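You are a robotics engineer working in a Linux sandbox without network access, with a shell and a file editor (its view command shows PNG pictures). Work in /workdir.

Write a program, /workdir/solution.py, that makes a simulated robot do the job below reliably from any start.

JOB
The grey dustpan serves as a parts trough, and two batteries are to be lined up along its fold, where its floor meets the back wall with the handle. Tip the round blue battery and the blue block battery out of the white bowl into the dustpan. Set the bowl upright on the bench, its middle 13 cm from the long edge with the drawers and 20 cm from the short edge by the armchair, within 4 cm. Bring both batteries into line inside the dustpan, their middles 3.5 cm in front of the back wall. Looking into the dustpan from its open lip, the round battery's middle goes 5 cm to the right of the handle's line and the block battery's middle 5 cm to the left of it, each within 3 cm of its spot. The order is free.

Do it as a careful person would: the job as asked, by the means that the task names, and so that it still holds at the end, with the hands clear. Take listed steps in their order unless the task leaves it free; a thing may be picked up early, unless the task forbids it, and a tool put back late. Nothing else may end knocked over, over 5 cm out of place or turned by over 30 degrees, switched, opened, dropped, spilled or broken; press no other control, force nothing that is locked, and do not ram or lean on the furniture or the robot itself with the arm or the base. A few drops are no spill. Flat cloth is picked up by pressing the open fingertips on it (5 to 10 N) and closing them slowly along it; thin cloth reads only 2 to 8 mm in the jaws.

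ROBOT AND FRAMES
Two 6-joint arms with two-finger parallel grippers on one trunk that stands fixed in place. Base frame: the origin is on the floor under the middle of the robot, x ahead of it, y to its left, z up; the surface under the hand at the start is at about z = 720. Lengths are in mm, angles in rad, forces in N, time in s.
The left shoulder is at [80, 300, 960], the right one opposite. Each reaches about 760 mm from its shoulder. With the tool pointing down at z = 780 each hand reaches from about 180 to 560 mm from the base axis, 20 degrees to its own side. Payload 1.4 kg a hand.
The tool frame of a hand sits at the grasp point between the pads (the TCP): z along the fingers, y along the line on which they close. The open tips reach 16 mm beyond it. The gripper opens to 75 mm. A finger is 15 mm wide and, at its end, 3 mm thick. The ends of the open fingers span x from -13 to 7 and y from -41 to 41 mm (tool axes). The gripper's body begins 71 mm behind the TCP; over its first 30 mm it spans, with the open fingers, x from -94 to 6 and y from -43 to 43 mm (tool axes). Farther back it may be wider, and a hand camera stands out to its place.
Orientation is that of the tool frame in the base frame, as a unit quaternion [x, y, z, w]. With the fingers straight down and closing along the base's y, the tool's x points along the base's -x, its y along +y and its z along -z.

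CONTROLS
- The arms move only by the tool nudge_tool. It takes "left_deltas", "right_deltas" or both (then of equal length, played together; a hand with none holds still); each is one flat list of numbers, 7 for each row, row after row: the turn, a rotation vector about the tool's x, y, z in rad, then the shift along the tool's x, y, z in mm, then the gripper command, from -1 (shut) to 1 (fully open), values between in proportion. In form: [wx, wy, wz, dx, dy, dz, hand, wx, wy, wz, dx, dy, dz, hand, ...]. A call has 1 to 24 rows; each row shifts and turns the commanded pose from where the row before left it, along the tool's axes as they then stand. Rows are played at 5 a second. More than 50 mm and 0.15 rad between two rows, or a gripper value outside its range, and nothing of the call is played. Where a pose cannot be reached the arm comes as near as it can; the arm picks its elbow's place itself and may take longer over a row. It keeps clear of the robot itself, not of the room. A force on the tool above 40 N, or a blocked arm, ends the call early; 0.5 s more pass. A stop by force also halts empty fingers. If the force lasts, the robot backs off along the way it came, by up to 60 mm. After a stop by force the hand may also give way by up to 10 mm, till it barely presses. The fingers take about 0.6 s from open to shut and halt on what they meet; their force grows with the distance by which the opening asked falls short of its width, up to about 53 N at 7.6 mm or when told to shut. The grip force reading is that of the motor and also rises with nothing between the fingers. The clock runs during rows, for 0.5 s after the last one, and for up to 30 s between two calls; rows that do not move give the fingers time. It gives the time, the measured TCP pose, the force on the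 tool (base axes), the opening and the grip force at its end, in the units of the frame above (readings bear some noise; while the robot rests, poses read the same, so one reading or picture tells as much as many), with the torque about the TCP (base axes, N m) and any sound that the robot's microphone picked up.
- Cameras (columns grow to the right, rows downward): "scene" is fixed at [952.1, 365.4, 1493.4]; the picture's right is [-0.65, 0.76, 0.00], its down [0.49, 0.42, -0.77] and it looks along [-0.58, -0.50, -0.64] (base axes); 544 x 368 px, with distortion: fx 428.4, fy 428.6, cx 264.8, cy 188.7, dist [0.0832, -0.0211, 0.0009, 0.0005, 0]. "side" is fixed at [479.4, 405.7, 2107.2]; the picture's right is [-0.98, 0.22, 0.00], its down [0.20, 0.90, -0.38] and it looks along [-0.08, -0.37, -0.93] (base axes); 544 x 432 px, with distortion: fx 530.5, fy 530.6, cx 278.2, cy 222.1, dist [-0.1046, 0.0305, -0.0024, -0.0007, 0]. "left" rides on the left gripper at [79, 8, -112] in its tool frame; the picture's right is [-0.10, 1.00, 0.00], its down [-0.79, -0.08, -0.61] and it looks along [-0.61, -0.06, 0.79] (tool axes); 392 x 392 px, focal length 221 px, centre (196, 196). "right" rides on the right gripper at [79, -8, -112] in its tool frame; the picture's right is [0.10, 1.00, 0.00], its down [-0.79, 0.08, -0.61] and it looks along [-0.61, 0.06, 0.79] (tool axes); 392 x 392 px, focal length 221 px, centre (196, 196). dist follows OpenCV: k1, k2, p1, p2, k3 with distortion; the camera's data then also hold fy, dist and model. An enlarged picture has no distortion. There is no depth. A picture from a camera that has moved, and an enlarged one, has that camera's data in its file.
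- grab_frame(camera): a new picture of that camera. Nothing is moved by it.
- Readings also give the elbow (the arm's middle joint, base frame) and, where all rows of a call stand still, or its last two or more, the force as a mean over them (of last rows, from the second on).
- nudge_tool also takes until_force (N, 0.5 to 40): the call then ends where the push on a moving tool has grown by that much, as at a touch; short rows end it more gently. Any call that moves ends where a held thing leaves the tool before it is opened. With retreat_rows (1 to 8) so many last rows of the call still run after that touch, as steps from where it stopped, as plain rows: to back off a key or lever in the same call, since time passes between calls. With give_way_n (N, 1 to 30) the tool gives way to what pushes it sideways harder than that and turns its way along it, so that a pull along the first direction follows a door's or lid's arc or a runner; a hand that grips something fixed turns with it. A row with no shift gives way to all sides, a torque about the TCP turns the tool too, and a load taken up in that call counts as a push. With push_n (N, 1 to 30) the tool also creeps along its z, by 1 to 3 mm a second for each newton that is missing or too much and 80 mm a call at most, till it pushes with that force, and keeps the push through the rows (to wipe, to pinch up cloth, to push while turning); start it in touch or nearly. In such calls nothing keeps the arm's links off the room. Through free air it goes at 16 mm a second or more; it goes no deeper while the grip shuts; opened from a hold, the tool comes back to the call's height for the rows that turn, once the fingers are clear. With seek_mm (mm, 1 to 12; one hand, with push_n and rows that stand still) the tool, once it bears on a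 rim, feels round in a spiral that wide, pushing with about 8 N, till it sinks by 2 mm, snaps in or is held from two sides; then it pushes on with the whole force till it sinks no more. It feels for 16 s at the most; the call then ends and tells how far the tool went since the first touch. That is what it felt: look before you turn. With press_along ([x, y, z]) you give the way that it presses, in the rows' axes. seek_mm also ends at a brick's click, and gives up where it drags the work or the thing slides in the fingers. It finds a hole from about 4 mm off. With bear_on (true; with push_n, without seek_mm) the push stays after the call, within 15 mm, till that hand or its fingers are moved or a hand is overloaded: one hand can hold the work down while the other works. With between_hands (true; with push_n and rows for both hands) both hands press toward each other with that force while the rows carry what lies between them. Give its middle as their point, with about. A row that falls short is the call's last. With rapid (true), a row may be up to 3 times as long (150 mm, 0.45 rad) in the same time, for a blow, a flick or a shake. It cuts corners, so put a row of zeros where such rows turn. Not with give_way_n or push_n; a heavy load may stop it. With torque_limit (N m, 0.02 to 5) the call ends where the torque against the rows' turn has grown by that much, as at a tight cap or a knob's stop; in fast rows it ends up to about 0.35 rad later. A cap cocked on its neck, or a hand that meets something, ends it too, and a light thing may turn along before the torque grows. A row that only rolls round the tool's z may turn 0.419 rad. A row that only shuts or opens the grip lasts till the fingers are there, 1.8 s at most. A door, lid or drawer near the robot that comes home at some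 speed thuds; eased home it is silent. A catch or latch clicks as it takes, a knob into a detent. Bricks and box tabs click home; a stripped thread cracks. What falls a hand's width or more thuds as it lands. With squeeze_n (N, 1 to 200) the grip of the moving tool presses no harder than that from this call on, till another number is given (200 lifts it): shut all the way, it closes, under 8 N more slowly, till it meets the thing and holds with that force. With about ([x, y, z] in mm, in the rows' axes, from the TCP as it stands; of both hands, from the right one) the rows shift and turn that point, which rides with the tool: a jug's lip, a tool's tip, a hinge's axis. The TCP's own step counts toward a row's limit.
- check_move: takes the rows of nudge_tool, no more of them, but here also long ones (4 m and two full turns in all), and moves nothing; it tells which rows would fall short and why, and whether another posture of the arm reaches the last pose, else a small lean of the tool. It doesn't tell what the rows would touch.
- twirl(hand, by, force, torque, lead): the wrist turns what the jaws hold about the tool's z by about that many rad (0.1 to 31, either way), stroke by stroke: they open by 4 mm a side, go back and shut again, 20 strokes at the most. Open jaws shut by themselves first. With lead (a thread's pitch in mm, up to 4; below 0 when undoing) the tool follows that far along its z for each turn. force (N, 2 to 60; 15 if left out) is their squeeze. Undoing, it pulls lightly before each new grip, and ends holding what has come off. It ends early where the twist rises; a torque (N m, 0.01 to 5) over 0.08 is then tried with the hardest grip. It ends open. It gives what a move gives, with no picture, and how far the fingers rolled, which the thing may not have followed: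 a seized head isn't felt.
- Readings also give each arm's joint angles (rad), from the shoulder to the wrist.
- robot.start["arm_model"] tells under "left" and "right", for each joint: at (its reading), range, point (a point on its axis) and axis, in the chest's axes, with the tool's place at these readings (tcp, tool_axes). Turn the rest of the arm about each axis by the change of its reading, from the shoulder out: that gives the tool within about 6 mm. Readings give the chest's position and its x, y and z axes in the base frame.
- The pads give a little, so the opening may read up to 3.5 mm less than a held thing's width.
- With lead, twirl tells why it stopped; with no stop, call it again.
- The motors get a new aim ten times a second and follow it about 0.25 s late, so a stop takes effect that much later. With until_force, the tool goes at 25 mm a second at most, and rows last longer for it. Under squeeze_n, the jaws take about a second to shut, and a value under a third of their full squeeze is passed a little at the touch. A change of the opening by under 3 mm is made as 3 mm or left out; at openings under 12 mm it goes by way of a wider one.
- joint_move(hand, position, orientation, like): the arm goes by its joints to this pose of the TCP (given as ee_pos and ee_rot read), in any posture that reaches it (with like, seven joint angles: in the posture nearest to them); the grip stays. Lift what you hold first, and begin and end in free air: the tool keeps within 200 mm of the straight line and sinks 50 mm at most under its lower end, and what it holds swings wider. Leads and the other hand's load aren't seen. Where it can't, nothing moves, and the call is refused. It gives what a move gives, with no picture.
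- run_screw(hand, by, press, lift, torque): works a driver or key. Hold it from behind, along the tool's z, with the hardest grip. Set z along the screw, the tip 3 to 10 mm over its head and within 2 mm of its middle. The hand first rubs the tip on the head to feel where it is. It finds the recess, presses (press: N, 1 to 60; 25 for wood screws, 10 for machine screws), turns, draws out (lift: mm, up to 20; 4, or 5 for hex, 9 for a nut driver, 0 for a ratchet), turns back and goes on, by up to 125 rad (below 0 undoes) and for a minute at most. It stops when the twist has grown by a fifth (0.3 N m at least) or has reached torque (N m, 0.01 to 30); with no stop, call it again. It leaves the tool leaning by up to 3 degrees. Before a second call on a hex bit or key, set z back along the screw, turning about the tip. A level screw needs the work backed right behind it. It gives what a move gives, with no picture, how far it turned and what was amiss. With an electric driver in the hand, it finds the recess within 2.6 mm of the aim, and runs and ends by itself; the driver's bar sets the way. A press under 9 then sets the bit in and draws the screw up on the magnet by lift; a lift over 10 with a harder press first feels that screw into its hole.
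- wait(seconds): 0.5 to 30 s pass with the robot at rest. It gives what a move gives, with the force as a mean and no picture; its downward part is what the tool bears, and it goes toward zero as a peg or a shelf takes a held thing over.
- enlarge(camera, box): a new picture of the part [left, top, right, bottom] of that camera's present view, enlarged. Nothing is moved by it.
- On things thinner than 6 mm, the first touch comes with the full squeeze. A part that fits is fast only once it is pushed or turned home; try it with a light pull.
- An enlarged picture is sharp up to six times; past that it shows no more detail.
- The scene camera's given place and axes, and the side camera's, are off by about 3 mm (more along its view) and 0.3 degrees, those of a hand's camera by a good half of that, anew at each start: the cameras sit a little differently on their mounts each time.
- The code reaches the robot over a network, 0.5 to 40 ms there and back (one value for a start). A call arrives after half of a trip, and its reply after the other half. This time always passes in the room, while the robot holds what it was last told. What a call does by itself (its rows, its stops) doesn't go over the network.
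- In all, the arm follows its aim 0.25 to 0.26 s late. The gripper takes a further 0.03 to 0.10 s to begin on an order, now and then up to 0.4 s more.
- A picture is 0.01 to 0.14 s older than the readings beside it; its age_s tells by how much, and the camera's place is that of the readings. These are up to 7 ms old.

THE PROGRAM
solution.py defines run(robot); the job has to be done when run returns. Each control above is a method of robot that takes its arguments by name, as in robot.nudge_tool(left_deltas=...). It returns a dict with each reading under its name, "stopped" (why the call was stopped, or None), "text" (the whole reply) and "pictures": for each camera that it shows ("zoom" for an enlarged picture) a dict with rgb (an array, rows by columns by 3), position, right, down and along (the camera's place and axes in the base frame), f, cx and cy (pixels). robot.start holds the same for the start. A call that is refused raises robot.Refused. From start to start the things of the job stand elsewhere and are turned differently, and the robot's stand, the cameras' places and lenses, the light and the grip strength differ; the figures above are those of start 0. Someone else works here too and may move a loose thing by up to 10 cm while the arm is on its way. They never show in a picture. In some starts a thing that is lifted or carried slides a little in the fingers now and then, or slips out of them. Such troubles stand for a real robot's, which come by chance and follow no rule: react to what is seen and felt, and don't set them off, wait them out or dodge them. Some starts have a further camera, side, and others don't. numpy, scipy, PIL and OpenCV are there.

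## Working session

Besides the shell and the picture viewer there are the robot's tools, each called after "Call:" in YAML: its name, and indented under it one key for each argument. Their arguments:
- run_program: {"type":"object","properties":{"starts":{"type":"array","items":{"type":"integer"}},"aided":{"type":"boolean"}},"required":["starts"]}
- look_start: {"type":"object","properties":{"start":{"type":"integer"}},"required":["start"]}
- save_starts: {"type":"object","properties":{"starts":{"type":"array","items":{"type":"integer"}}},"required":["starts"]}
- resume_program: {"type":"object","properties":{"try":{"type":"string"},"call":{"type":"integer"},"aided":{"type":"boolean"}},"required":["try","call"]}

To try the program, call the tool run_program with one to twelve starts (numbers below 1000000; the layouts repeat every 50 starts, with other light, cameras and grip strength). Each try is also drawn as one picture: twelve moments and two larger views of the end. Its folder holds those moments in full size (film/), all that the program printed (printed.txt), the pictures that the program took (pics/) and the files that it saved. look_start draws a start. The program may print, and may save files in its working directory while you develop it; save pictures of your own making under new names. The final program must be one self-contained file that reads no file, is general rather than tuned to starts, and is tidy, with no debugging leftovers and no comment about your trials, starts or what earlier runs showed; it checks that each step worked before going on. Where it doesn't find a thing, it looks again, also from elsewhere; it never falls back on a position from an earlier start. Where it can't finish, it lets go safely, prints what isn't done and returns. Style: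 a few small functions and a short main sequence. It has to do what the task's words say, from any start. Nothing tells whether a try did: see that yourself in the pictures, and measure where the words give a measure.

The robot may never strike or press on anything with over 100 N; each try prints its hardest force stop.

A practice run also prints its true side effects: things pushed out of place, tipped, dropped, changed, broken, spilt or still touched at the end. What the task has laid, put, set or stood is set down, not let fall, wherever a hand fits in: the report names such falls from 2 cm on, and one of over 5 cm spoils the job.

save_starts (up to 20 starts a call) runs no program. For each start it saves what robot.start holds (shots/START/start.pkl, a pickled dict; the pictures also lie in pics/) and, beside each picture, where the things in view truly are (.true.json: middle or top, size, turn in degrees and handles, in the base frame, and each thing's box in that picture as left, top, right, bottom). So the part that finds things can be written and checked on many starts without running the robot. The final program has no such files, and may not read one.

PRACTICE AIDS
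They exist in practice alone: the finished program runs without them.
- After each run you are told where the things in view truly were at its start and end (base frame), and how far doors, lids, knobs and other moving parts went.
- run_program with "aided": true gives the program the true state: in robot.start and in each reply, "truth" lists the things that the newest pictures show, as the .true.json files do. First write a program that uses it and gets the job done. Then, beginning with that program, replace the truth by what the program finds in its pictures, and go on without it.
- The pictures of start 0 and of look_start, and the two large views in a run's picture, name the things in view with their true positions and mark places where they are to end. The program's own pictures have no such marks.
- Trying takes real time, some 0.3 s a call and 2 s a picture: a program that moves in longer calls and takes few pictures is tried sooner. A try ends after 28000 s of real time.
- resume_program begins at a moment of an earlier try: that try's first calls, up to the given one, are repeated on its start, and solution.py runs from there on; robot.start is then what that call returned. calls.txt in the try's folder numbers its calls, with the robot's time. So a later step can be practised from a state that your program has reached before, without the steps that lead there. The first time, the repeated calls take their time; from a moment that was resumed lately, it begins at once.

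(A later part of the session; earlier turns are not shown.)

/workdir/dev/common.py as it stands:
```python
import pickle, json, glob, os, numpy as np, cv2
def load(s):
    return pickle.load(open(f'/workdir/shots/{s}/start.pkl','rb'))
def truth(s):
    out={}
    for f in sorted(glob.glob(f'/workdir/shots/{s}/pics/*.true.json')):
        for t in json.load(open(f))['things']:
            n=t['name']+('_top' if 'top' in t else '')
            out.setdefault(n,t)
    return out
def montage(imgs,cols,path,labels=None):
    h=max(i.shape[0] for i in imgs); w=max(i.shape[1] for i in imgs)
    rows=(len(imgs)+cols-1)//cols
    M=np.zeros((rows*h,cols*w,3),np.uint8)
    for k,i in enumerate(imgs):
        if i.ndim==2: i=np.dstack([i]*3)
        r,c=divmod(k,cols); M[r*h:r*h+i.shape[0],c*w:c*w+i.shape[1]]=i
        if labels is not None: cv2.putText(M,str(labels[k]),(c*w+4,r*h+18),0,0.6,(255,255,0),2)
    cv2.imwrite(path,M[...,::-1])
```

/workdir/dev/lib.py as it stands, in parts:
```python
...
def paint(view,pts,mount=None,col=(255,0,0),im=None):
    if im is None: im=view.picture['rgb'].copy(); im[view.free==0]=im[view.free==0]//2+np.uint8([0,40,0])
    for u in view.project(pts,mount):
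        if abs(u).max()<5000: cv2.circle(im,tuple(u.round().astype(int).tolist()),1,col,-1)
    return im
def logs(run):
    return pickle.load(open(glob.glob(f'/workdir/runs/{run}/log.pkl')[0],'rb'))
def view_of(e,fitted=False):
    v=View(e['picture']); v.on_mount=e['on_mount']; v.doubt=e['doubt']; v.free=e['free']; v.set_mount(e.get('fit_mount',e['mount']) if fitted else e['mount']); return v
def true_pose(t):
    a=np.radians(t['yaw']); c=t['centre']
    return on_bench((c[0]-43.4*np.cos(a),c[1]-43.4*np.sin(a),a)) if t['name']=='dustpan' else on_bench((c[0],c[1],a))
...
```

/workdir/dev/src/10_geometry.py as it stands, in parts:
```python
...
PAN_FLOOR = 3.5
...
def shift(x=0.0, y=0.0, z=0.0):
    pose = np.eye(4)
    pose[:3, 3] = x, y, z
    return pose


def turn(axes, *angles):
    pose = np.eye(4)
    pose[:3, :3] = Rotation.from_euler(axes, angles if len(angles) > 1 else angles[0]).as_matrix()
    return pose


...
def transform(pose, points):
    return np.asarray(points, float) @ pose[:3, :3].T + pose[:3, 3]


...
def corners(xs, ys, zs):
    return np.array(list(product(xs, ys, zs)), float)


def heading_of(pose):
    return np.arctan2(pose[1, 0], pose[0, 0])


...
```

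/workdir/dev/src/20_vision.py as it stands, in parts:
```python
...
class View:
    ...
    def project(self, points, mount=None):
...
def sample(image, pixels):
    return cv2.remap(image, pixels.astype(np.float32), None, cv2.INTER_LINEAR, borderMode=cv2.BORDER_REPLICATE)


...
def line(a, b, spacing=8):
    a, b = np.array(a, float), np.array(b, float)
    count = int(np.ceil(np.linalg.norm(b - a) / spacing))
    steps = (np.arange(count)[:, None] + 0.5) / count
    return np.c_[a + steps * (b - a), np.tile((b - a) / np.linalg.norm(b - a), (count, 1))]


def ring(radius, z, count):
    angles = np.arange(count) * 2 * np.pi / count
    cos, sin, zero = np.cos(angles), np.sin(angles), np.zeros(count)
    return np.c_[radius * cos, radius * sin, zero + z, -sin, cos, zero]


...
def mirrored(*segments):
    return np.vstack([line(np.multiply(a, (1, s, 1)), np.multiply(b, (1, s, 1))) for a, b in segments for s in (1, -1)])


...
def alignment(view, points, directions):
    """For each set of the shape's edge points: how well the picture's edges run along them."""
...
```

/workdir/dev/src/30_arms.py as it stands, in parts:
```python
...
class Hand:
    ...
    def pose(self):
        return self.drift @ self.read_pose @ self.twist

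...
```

View /workdir/dev/a.png

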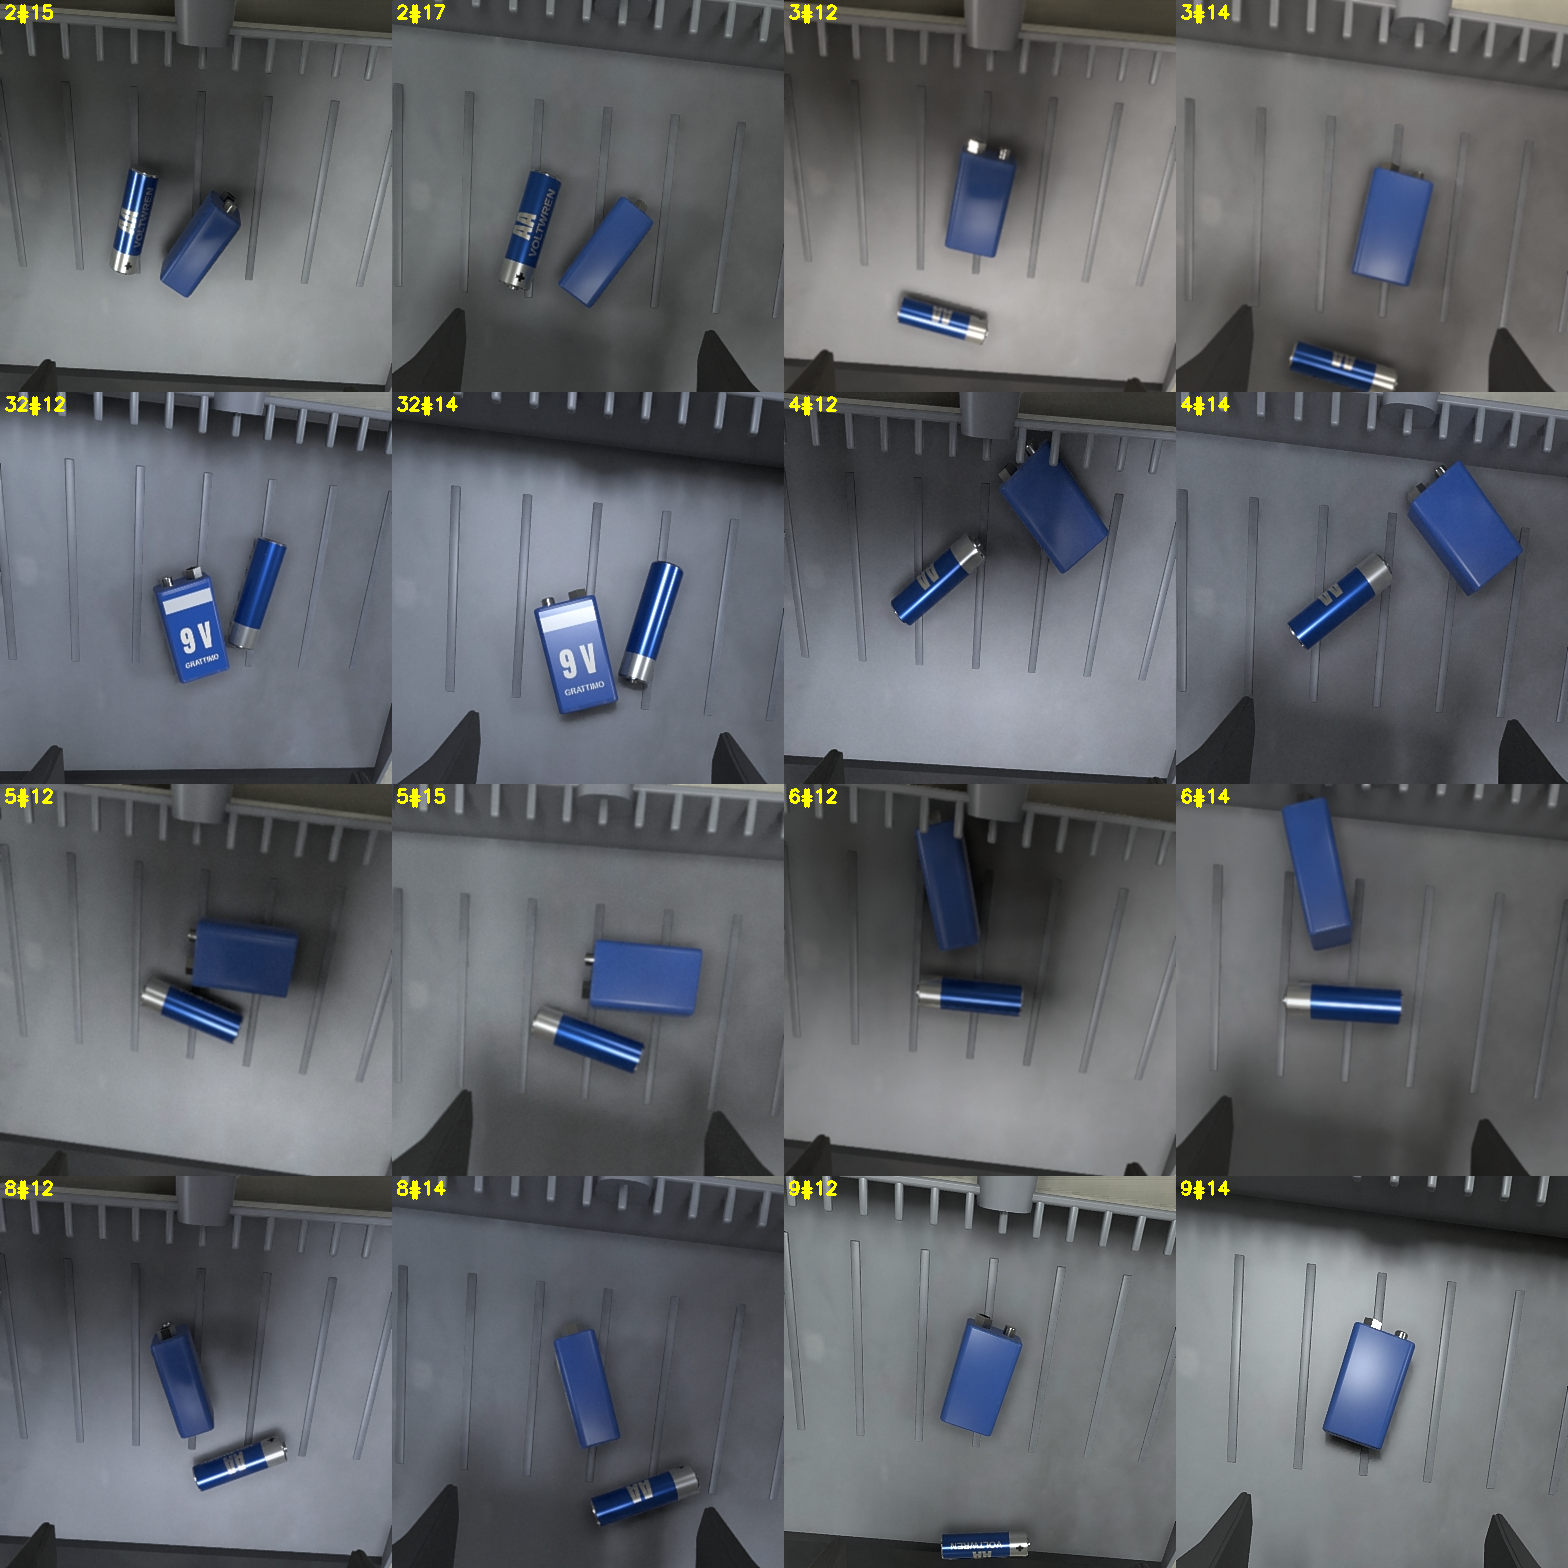

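```bash
cd /workdir/dev; cat > src/60_batteries.py <<'E'


# ---------------------------------------------------------------- seeing the batteries

RESTS = {"round": [(50, 14, 14)], "block": [(48, 26, 18), (48, 18, 26), (26, 18, 48)]}   # length, width, height
Battery = namedtuple("Battery", "name size pose score")   # pose: on the floor under its middle, x along it


@lru_cache
def skin(name, size):
    """Points on the battery's blue skin with their normals, scaled by area; and points along its edges."""
    if name == "round":
        hoop = ring(7, 0, 12)[:, [2, 0, 1]]
        points = np.vstack([hoop + (x, 0, 7) for x in np.arange(-23, 15, 4)])
        edges = [mirrored(((-25, 7, 7), (25, 7, 7)), ((15, 7, 7), (25, 7, 7)))] + [line((x, -6, 10), (x, 6, 10)) for x in (-25, 15, 25)]
        return points, np.tile(hoop * 2.1, (10, 1)), np.vstack(edges)
    x, y, z = half = np.minimum(size, 44) / 2
    points, normals = [], []
    for normal in np.vstack([np.eye(3), -np.eye(3)[:2]]):
        counts = np.where(normal, 1, np.round(half / 2.2))
        face = corners(*((np.arange(n) + 0.5) * 2 / n - 1 for n in counts)) + normal
        points.append(face * half + (0, 0, z))
        normals.append(np.tile(normal * np.prod(np.where(normal, 1, 2 * half)) / len(face), (len(face), 1)))
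    edges = mirrored(((-x, y, 2 * z), (x, y, 2 * z)), ((-x, 0, 2 * z), (-x, y, 2 * z)), ((x, 0, 2 * z), (x, y, 2 * z)))
    return np.vstack(points), np.vstack(normals), edges


def best_placing(view, votes, name, size, middles, yaws):
    """The placing of a battery that covers the most blue and whose edges lie best on the picture's."""
    points, normals, edges = skin(name, size)
    sight = view.eye[:3, 3] - middles
    options = []
    for turned in (turn("z", yaw) for yaw in yaws):
        areas = np.maximum(sight / np.linalg.norm(sight, axis=1, keepdims=True) @ transform(turned, normals).T, 0)
        scores = (areas * sample(votes, view.project(middles[:, None] + transform(turned, points)))).sum(1)
        scores += 300 * alignment(view, middles[:, None] + transform(turned, edges[:, :3]), transform(turned, edges[:, 3:]))
        options.append(Battery(name, size, shift(*middles[scores.argmax()]) @ turned, scores.max()))
    return max(options, key=lambda battery: battery.score)


def refined(view, votes, battery):
    for mm, rad in ((2, 0.08), (0.7, 0.03)):
        steps = np.arange(-2, 3)
        middles = battery.pose[:3, 3] + corners(steps * mm, steps * mm, [0])
        yaws = heading_of(battery.pose) + steps * rad
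        if battery.name == "round":     # the bare end may be either one
            middles, yaws = np.vstack([middles, middles - 10 * battery.pose[:3, 0]]), np.r_[yaws, yaws + np.pi]
        battery = best_placing(view, votes, battery.name, battery.size, middles, yaws)
    return battery


def without(view, votes, battery):
    outline = view.project(transform(battery.pose, skin(battery.name, battery.size)[0]))
    return cv2.fillConvexPoly(votes.copy(), cv2.convexHull(outline.round().astype(np.int32)), -0.4)


def find_batteries(view, around, reach):
    """The two batteries that best explain the blue within reach of the point on the dustpan's floor."""
    votes = np.clip((view.blueness - np.median(view.blueness) - 0.16) / 0.08, -0.7, 1) * view.free
    votes = cv2.GaussianBlur(votes, (0, 0), 2)
    steps = np.arange(-reach, reach + 1, 5)
    grid = around + corners(steps, steps, [0])
    grid = grid[sample(cv2.dilate(votes, np.ones((9, 9))), view.project(grid + (0, 0, 16))[:, None])[:, 0] > 0.5]

    def best(name, votes, sizes):
        return max((refined(view, votes, best_placing(view, votes, name, size, grid, np.arange(0, np.pi, np.pi / 14)))
                    for size in sizes), key=lambda battery: battery.score)

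    pairs = []
    for name, size in [(name, size) for name in RESTS for size in RESTS[name]] if len(grid) else []:
        first, other = best(name, votes, [size]), "block" if name == "round" else "round"
        second = best(other, without(view, votes, first), RESTS[other])
        first = refined(view, without(view, votes, second), first)
        pairs.append((first, refined(view, without(view, votes, first), second)))
    pair = max(pairs, key=lambda pair: sum(max(battery.score, 0) for battery in pair), default=())
    return {battery.name: battery for battery in pair if battery.score > 0.3 * battery.size[0] * battery.size[1]}
E
cat > t10.py <<'E'
from lib import *
import time
ims=[];lab=[];t0=time.time();n=0
only=sys.argv[2:] 
for r in sorted(glob.glob('/workdir/runs/%s*'%sys.argv[1])):
    L=logs(r.split('/')[-1])
    for i,e in enumerate(L):
        if not e['box']: continue
        v=view_of(e); pan=e['known']['dustpan']; TP=true_pose(e['truth']['dustpan']); n+=1
        B=find_batteries(v,transform(pan,(90,0,PAN_FLOOR)),130); o=[]
        votes=np.clip((v.blueness-np.median(v.blueness)-.16)/.08,-.7,1)
        im=v.picture['rgb'].copy(); im[...,0]=np.maximum(im[...,0],((votes+.7)/1.7*130).astype(np.uint8))
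        for k,tn in(('round','aa battery'),('block','block battery')):
            t=e['truth'].get(tn); b=B.get(k)
            if not b: o.append(k+' none'); continue
            im=paint(v,transform(b.pose,skin(k,b.size)[2][:,:3]),im=im,col=(255,255,0) if k=='round' else (0,255,0))
            if t:
                d=(np.linalg.inv(pan)@b.pose)[:2,3]-transform(np.linalg.inv(TP),t['centre'])[:2]
                o.append('%s %s d=%s dz=%.0f s=%.0f'%(k,b.size,d.round(1),723.5+b.size[2]/2-t['centre'][2],b.score))
        print(r[14:],i,*o); ims.append(im); lab.append(r.split('start')[-1]+'#%d'%i)
print((time.time()-t0)/n)
montage(ims[:16],4,'a.png',lab)
E
python3 t10.py 009
```

```text
009_start2 15 round (50, 14, 14) d=[ 1.  -1.2] dz=-0 s=329 block (48, 18, 26) d=[ 2.9 -2.7] dz=-0 s=868
009_start2 17 round (50, 14, 14) d=[-2.6  0.1] dz=-0 s=418 block (48, 18, 26) d=[-0.5 -1.1] dz=-0 s=898
009_start3 12 round (50, 14, 14) d=[ 0.2 -1.7] dz=-0 s=336 block (48, 26, 18) d=[ 3.4 -1.7] dz=0 s=1090
009_start3 14 round (50, 14, 14) d=[-1.2 -1.9] dz=-0 s=486 block (48, 26, 18) d=[-1.1 -1.1] dz=0 s=1212
009_start32 12 round (50, 14, 14) d=[-1.4  1.7] dz=-0 s=628 block (48, 26, 18) d=[1.3 1.2] dz=-0 s=893
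009_start32 14 round (50, 14, 14) d=[-2.8  2.9] dz=-0 s=509 block (48, 26, 18) d=[1.3 1.5] dz=-0 s=417
009_start4 12 round (50, 14, 14) d=[ 2.1 -2. ] dz=-0 s=463 block (48, 26, 18) d=[ 2.7 -0.4] dz=0 s=1237
009_start4 14 round (50, 14, 14) d=[-1.3 -0.7] dz=-0 s=535 block (48, 26, 18) d=[-1.2  1.6] dz=0 s=1421
009_start5 12 round (50, 14, 14) d=[ 0.4 -1.8] dz=-0 s=546 block (48, 26, 18) d=[0.1 0.4] dz=0 s=1331
009_start5 15 round (50, 14, 14) d=[2.5 2.2] dz=-0 s=566 block (48, 26, 18) d=[2.4 4. ] dz=0 s=1334
009_start6 12 round (50, 14, 14) d=[-1.5 -1.7] dz=-0 s=581 block (48, 18, 26) d=[ 1.5 -1.7] dz=-0 s=869
009_start6 14 round (50, 14, 14) d=[-3.5  1.2] dz=-0 s=574 block (48, 18, 26) d=[-2.5  0.9] dz=-0 s=1040
009_start8 12 round (50, 14, 14) d=[ 0.  -1.2] dz=-0 s=312 block (48, 18, 26) d=[ 3.6 -0.3] dz=-0 s=786
009_start8 14 round (50, 14, 14) d=[-1.3  0.1] dz=-0 s=437 block (48, 18, 26) d=[-0.6  0.6] dz=-0 s=875
009_start9 12 round (50, 14, 14) d=[-1.4 -0.6] dz=-2 s=345 block (48, 26, 18) d=[ 0.7 -0.2] dz=0 s=1340
009_start9 14 round none block (48, 18, 26) d=[2.5 4.7] dz=4 s=475
0.3886723518371582
```

View /workdir/dev/a.png

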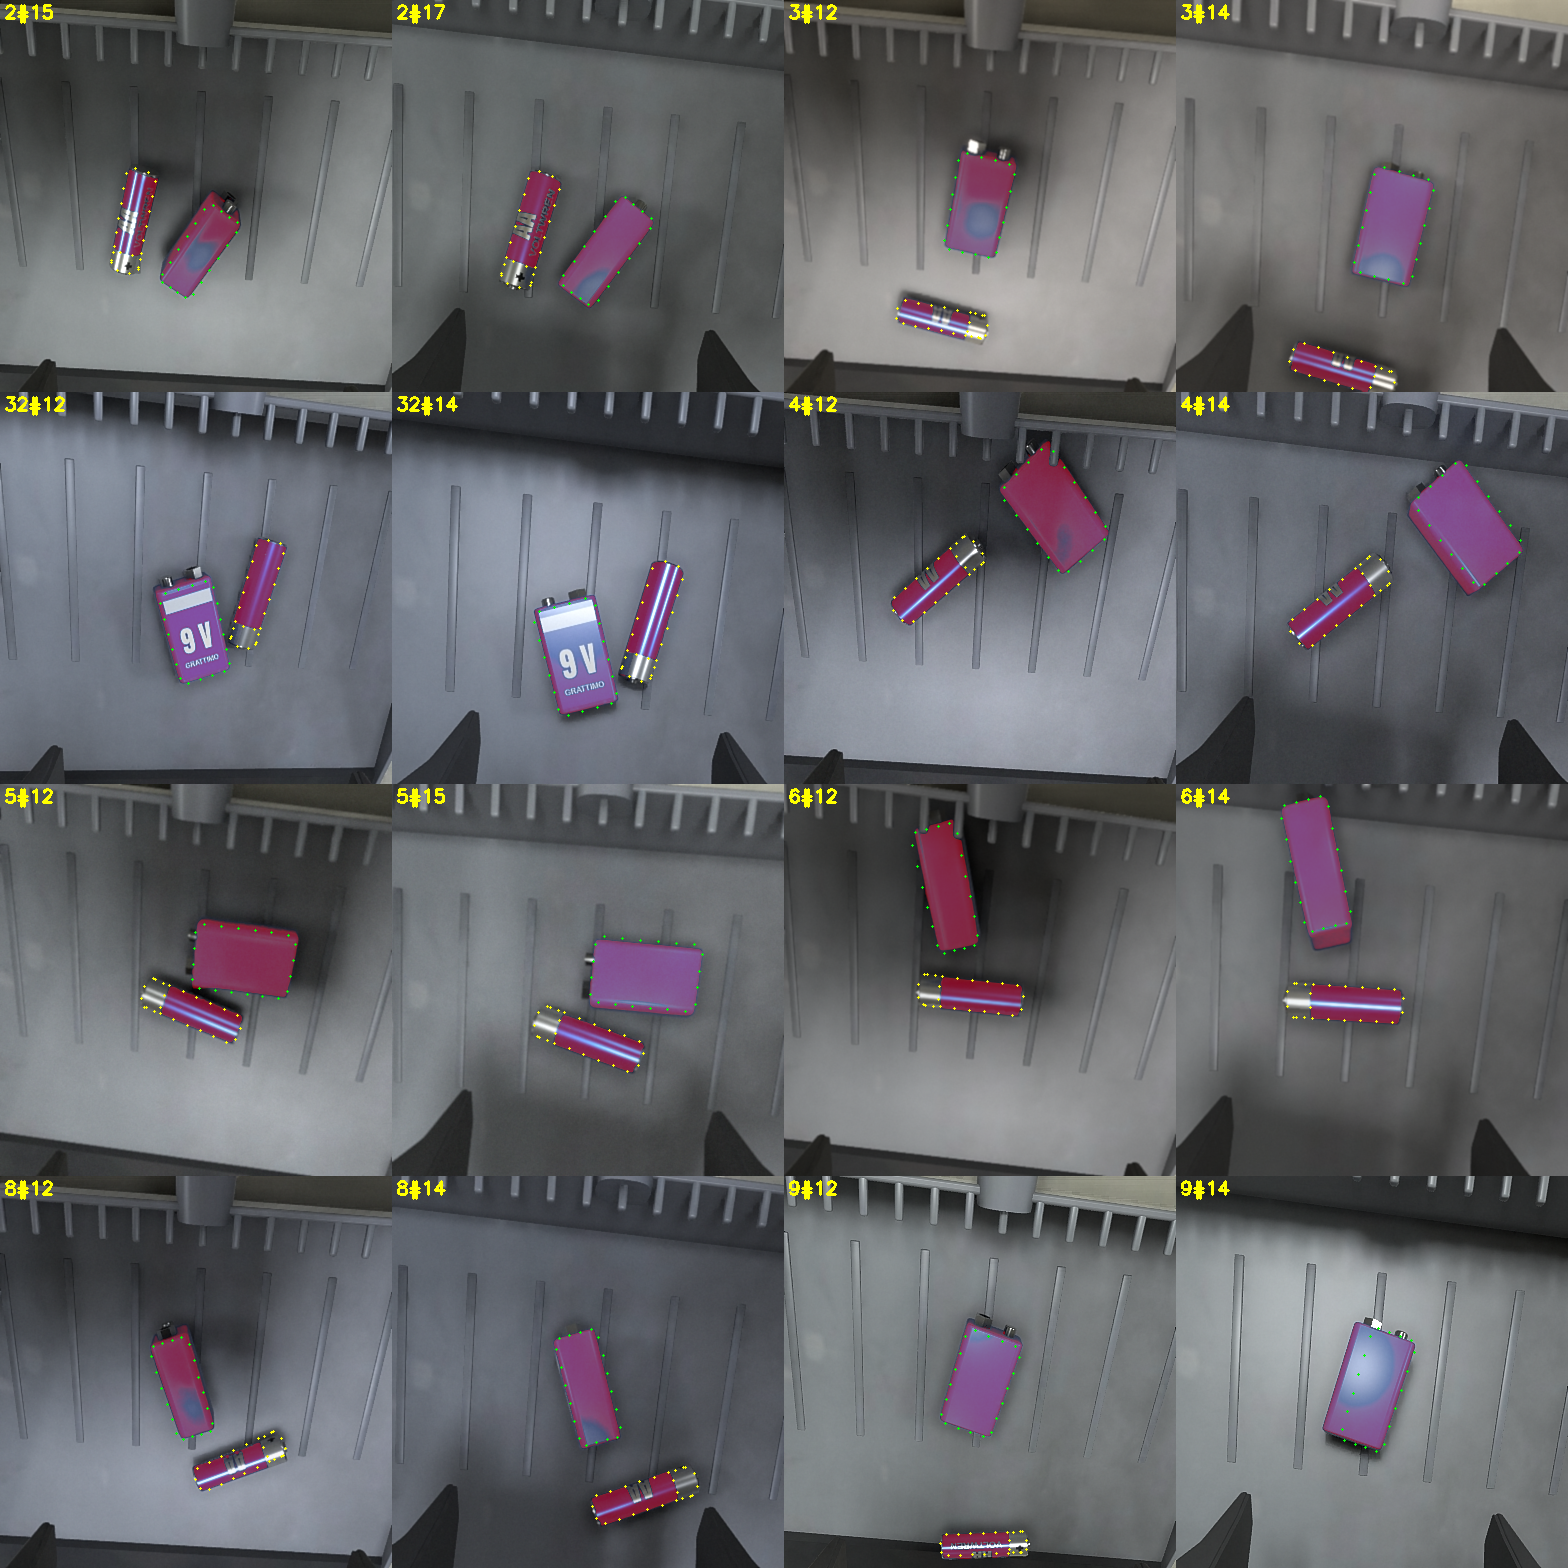

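```bash
cd /workdir/dev && cat build.sh && cat src/10_geometry.py src/20_vision.py
```

```text
#!/bin/bash
cd /workdir; if [ "$1" = final ]; then cat dev/src/*.py > solution.py; else cat dev/src/*.py dev/tail.py > solution.py; fi; python3 -c "import ast;ast.parse(open('solution.py').read())"; wc -l solution.py
"""Tip two batteries from a bowl into a dustpan, put the bowl away and line the batteries up.

Lengths are in mm and angles in rad. Poses are 4 x 4 matrices in the base frame; a "place" is
(x, y, yaw) on the bench. The dustpan's frame lies on the bench, at the foot of the back wall on
the handle's line: x runs to the open lip, y to the right of someone who looks in from the lip.
"""
from collections import namedtuple
from functools import lru_cache
from itertools import product

import cv2
import numpy as np
from scipy.optimize import least_squares
from scipy.spatial.transform import Rotation

BENCH = 720.0
PAN_FLOOR = 3.5
BOWL_SPOT = (130, -200)                                   # from the bench's corner
BATTERY_SPOTS = {"round": (35, 50), "block": (35, -50)}   # in the dustpan's frame
BOWL_PROFILE = np.array([(35, 0), (38, 3), (64, 15), (74, 28), (86, 61)])   # radius, height
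ON_BENCH_DOUBT = (30, 30, 0.1, 0.001, 0.001, 0.1)         # shifts and turns that a fit may make
DOWN = np.diag([-1.0, 1.0, -1.0, 1.0])                    # fingers down, camera toward the robot


class Trouble(Exception):
    """A step did not work; it may be tried again."""


# ---------------------------------------------------------------- geometry

def shift(x=0.0, y=0.0, z=0.0):
    pose = np.eye(4)
    pose[:3, 3] = x, y, z
    return pose


def turn(axes, *angles):
    pose = np.eye(4)
    pose[:3, :3] = Rotation.from_euler(axes, angles if len(angles) > 1 else angles[0]).as_matrix()
    return pose


def on_bench(place):
    return shift(place[0], place[1], BENCH) @ turn("z", place[2])


def transform(pose, points):
    return np.asarray(points, float) @ pose[:3, :3].T + pose[:3, 3]


def offset(pose, change):
    """The pose shifted by change[:3] and turned on the spot by change[3:], along the base's axes."""
    result = shift(*(pose[:3, 3] + change[:3]))
    result[:3, :3] = Rotation.from_rotvec(change[3:]).as_matrix() @ pose[:3, :3]
    return result


def difference(a, b):
    """The change for which offset(a, change) is b."""
    return np.r_[b[:3, 3] - a[:3, 3], Rotation.from_matrix(b[:3, :3] @ a[:3, :3].T).as_rotvec()]


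def wrap(angle):
    return (angle + np.pi) % (2 * np.pi) - np.pi



def between(a, b, mm, rad):
    """Evenly spaced poses after a up to b, no farther apart than given."""
    change = difference(a, b)
    count = int(max(np.linalg.norm(change[:3]) / mm, np.linalg.norm(change[3:]) / rad)) + 1
    return [offset(a, change * (i + 1) / count) for i in range(count)]


def corners(xs, ys, zs):
    return np.array(list(product(xs, ys, zs)), float)


def heading_of(pose):
    return np.arctan2(pose[1, 0], pose[0, 0])


def apart(a, b):
    return np.linalg.norm((a - b)[:2, 3])

# ---------------------------------------------------------------- pictures

class View:
    """A picture with its camera, which is rigidly tied to a mount whose pose is a little uncertain."""

    def __init__(self, picture, mount=None, doubt=(4, 0.005)):
        self.picture = picture
        self.eye = shift(*picture["position"])
        self.eye[:3, :3] = Rotation.from_matrix(np.c_[picture["right"], picture["down"], picture["along"]]).as_matrix()
        self.mount = self.eye if mount is None else mount
        self.on_mount = np.linalg.inv(self.mount) @ self.eye
        self.doubt = np.repeat(doubt, 3)
        self.lab = cv2.cvtColor(picture["rgb"].astype(np.float32) / 255, cv2.COLOR_RGB2Lab)
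        self.lab[..., 0] = cv2.GaussianBlur(self.lab[..., 0], (0, 0), 0.7)
        self.lab[..., 1:] = cv2.GaussianBlur(self.lab[..., 1:], (0, 0), 1.2)
        dx, dy = (cv2.Sobel(self.lab, cv2.CV_32F, *order, scale=1 / 8) for order in ((1, 0), (0, 1)))
        grain = np.dstack([(dy * dy - dx * dx).sum(2), (-2 * dx * dy).sum(2)]) / ((dx * dx + dy * dy).sum(2) + 4)[..., None]
        self.grain = cv2.GaussianBlur(grain, (0, 0), 2.5)   # the direction of edges, as a doubled angle
        red, _, blue = cv2.split(cv2.GaussianBlur(picture["rgb"].astype(np.float32), (0, 0), 0.8))
        self.blueness = (blue - red) / (blue + red + 12)
        self.free = np.pad(np.ones(np.array(self.lab.shape[:2]) - 6, np.uint8), 3)

    def set_mount(self, mount):
        self.mount, self.eye = mount, mount @ self.on_mount

    def project(self, points, mount=None):
        eye = self.eye if mount is None else mount @ self.on_mount
        local = (np.asarray(points) - eye[:3, 3]) @ eye[:3, :3]
        depth = np.maximum(local[..., 2], 5)
        x, y = local[..., 0] / depth, local[..., 1] / depth
        if "dist" in self.picture:
            k1, k2, p1, p2, k3 = self.picture["dist"]
            r2 = np.minimum(x * x + y * y, 1.2)
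            radial = 1 + r2 * (k1 + r2 * (k2 + r2 * k3))
            x, y = (x * radial + 2 * p1 * x * y + p2 * (r2 + 2 * x * x),
                    y * radial + 2 * p2 * x * y + p1 * (r2 + 2 * y * y))
        f = self.picture["f"]
        return np.stack([f * x + self.picture["cx"], self.picture.get("fy", f) * y + self.picture["cy"]], -1) - 0.5

    def hide(self, points):
        """Leave out the part of the picture that the convex body with these corners covers."""
        points = points[(points - self.eye[:3, 3]) @ self.eye[:3, 2] > 15]
        if len(points):
            cv2.fillConvexPoly(self.free, cv2.convexHull(self.project(points).round().astype(np.int32)), 0)

    def shows(self, pixels):
        height, width = self.free.shape
        return self.free[np.clip(pixels[..., 1], 0, height - 1).astype(int),
                         np.clip(pixels[..., 0], 0, width - 1).astype(int)] > 0


def sample(image, pixels):
    return cv2.remap(image, pixels.astype(np.float32), None, cv2.INTER_LINEAR, borderMode=cv2.BORDER_REPLICATE)


# ---------------------------------------------------------------- dustpan, bowl and bench

# edges: rows of a point and a direction; spots: rows of a point and its expected tone;
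# tone: weights of L, a and b; area: the values of x, y and yaw to search;
# focus: the point to aim a hand's camera at, and from how far.
Shape = namedtuple("Shape", "name edges spots tone area focus")


def line(a, b, spacing=8):
    a, b = np.array(a, float), np.array(b, float)
    count = int(np.ceil(np.linalg.norm(b - a) / spacing))
    steps = (np.arange(count)[:, None] + 0.5) / count
    return np.c_[a + steps * (b - a), np.tile((b - a) / np.linalg.norm(b - a), (count, 1))]


def ring(radius, z, count):
    angles = np.arange(count) * 2 * np.pi / count
    cos, sin, zero = np.cos(angles), np.sin(angles), np.zeros(count)
    return np.c_[radius * cos, radius * sin, zero + z, -sin, cos, zero]


def toned(*groups):
    return np.vstack([np.c_[np.array(points)[:, :3], np.full(len(points), tone)] for tone, points in groups])


def mirrored(*segments):
    return np.vstack([line(np.multiply(a, (1, s, 1)), np.multiply(b, (1, s, 1))) for a, b in segments for s in (1, -1)])


PAN_WALLS = mirrored(((-2, 14, 47.5), (-2, 121.5, 47.5)), ((-2, 121.5, 47.5), (50, 121.5, 47.5)),
                     ((50, 121.5, 47.5), (203, 121.5, 4)))
PAN = Shape(
    "dustpan",
    np.vstack([PAN_WALLS, mirrored(((214, 0, 1), (214, 120, 1)), ((168, 0, 5.5), (168, 110, 5.5)),
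                                   ((-12, 11.5, 46), (-116, 11.5, 53)))]),
    toned((0.0, list(product((180, 203), range(-105, 106, 35), [3]))),
          (0.55, list(product((60, 120, 153), range(-90, 91, 45), [3]))),
          (0.5, list(product(range(-115, -10, 25), [0], [55]))),
          (1.0, list(product((228, 245), range(-105, 106, 35), [0]))),
          (0.9, list(product((-40, -95), (-85, -35, 35, 85), [45]))),
          (0.9, list(product((150, 195), (-140, 140), [12])))),
    (1, 0, 0), (np.arange(250, 680, 12), np.arange(-520, 120, 12), np.arange(-np.pi, np.pi, np.pi / 30)),
    (68, 0, 0, 310))
BOWL = Shape(
    "bowl", ring(85.7, 60.5, 90),
    toned((1.0, ring(78, 61, 24)), (1.0, ring(62, 61, 12)), (0.0, ring(96, 61, 24)), (0.0, ring(110, 61, 12))),
    (1, 0, -2.5), (np.arange(250, 680, 6), np.arange(-520, 520, 6), [0.0]), (0, 0, 61, 310))
CORNER = Shape(
    "bench corner", np.vstack([line((0, -10, 0), (0, -800, 0), 12), line((10, 0, 0), (400, 0, 0))]),
    toned((1.0, list(product((5, 14), range(-750, -10, 30), [0])) + list(product(range(20, 300, 20), (-5, -14), [0]))),
          (0.0, list(product((-5, -14), range(-750, -10, 30), [0])) + list(product(range(20, 300, 20), (5, 14), [0])))),
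    (1, 0, 0), (np.arange(200, 460, 6), np.arange(320, 660, 6), np.arange(-0.2, 0.21, 0.02)),
    (95, -190, 0, 420))


def likeness(view, shape, points):
    """For each set of the shape's spots: how well the picture's tones agree with it, times the share seen."""
    pixels = view.project(points)
    seen = view.shows(pixels)
    count = seen.sum(1, keepdims=True) + 1e-6
    found, wanted = sample(view.lab @ np.float32(shape.tone), pixels), shape.spots[:, 3]
    found = (found - (found * seen).sum(1, keepdims=True) / count) * seen
    wanted = (wanted - (wanted * seen).sum(1, keepdims=True) / count) * seen
    spread = ((found ** 2).sum(1) + 25 * count[:, 0]) * ((wanted ** 2).sum(1) + 0.5)
    return (found * wanted).sum(1) / np.sqrt(spread) * np.sqrt(seen.mean(1))


def alignment(view, points, directions):
    """For each set of the shape's edge points: how well the picture's edges run along them."""
    pixels = view.project(points)
    along = view.project(points + directions) - pixels
    angle, grain, seen = 2 * np.arctan2(along[..., 1], along[..., 0]), sample(view.grain, pixels), view.shows(pixels)
    agreement = (grain[..., 0] * np.cos(angle) + grain[..., 1] * np.sin(angle)) * seen
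    return agreement.mean(1) / np.sqrt(seen.mean(1) + 0.05)


def search(view, shape, area):
    """The pose in the area at which the view looks most like the shape."""
    xs, ys, yaws = area
    grid, edges, scores = np.array(list(product(xs, ys, [BENCH]))), shape.edges[::3], []
    for turned in (turn("z", yaw) for yaw in yaws):
        scores.append(likeness(view, shape, grid[:, None] + transform(turned, shape.spots[:, :3])) + 2 * alignment(
            view, grid[:, None] + transform(turned, edges[:, :3]), transform(turned, edges[:, 3:])))
    i, j = np.unravel_index(np.argmax(scores), np.shape(scores))
    return on_bench((*grid[j, :2], yaws[i]))


def nearest_edges(view, points, directions, mount, reach):
    """Pixel, normal and weight of the strongest edge within reach of each projected point."""
    pixels = view.project(points, mount)
    along = view.project(points + directions, mount) - pixels
    along /= np.linalg.norm(along, axis=1, keepdims=True) + 1e-9
    normal = along[:, ::-1] * (-1, 1)
    steps = np.arange(-reach - 1.5, reach + 1.6, 0.5)
    across = pixels[:, None] + steps[:, None] * normal[:, None]
    profile = sum(sample(view.lab, across + s * along[:, None]) for s in (-1.5, 0, 1.5)) * (1 / 3, 2 / 3, 2 / 3)
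    contrast = np.linalg.norm(profile[:, 4:] - profile[:, :-4], axis=2) * view.shows(across[:, 2:-2])
    before, here, after, steps = contrast[:, :-2], contrast[:, 1:-1], contrast[:, 2:], steps[3:-3]
    merit = np.sqrt(here) * np.exp(-0.5 * (steps / reach) ** 2) * (here >= before) * (here > after)
    best = np.arange(len(points)), merit.argmax(1)
    fine = 0.25 * np.clip((before - after)[best] / np.minimum((before + after - 2 * here)[best], -1e-6), -1, 1)
    weight = np.minimum(here[best] / 6, 1) * (merit[best] > 0) * view.shows(pixels)
    return pixels + (steps[best[1]] + fine)[:, None] * normal, normal, weight


Fit = namedtuple("Fit", "pose mount matched likeness spread")   # spread: the doubt left in x and y


def fit(view, shape, start, doubt=ON_BENCH_DOUBT):
    """Move the shape and the view's mount, within their doubts, until its edges meet those in the picture."""
    doubts, state = np.r_[doubt, view.doubt], np.zeros(12)

    def unpack(x):
        return offset(start, (x * doubts)[:6]), offset(view.mount, (x * doubts)[6:])

    def misses(x):
        pose, mount = unpack(x)
        return ((view.project(transform(pose, shape.edges[:, :3]), mount) - pixels) * normals).sum(1)

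    for reach in (12, 10, 8, 6, 4, 3, 2, 2):
        pose, mount = unpack(state)
        pixels, normals, weights = nearest_edges(
            view, transform(pose, shape.edges[:, :3]), shape.edges[:, 3:] @ pose[:3, :3].T, mount, reach)
        for _ in range(4):
            miss = misses(state)
            slopes = np.array([(misses(state + 1e-4 * e) - miss) * 1e4 for e in np.eye(12)])
            trusted = slopes * 0.2 * weights / (miss ** 2 + (0.25 * reach) ** 2)
            certainty = trusted @ slopes.T + np.eye(12)
            state -= np.linalg.solve(certainty, trusted @ miss + state)
    pose, mount = unpack(state)
    seen = view.shows(view.project(transform(pose, shape.edges[:, :3]), mount))
    matched = seen & (np.abs(misses(state)) < 1.5) & (weights > 0.4)
    spots = transform(view.mount @ np.linalg.inv(mount) @ pose, shape.spots[:, :3])
    return Fit(pose, mount, matched.sum() / (seen.sum() + 5), likeness(view, shape, spots[None])[0],
               (np.sqrt(np.diag(np.linalg.inv(certainty))) * doubts)[:2].max())


def guesses(view, shape, last):
    """Poses to fit from: where the shape last was, then around the best match there or anywhere."""
    xs, ys, yaws = shape.area
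    if last is not None:
        yield last
        xs, ys = last[:2, 3:] + np.arange(-128, 129, 8)
        yaws = heading_of(last) + np.arange(-0.5, 0.55, 0.1) if len(yaws) > 1 else yaws
    start = search(view, shape, (xs, ys, yaws))
    for x, y in product((0, -18, 18), repeat=2):
        yield shift(x, y) @ start


def find(view, shape, last=None):
    """The best fit of the shape, or None if the view does not show it."""
    best = None
    for guess in guesses(view, shape, last):
        found = fit(view, shape, guess)
        if found.matched > (best.matched if best else 0.7) and found.likeness > 0.25 and found.spread < 20:
            best = found
            if best.matched > 0.85:
                break
    return best
```

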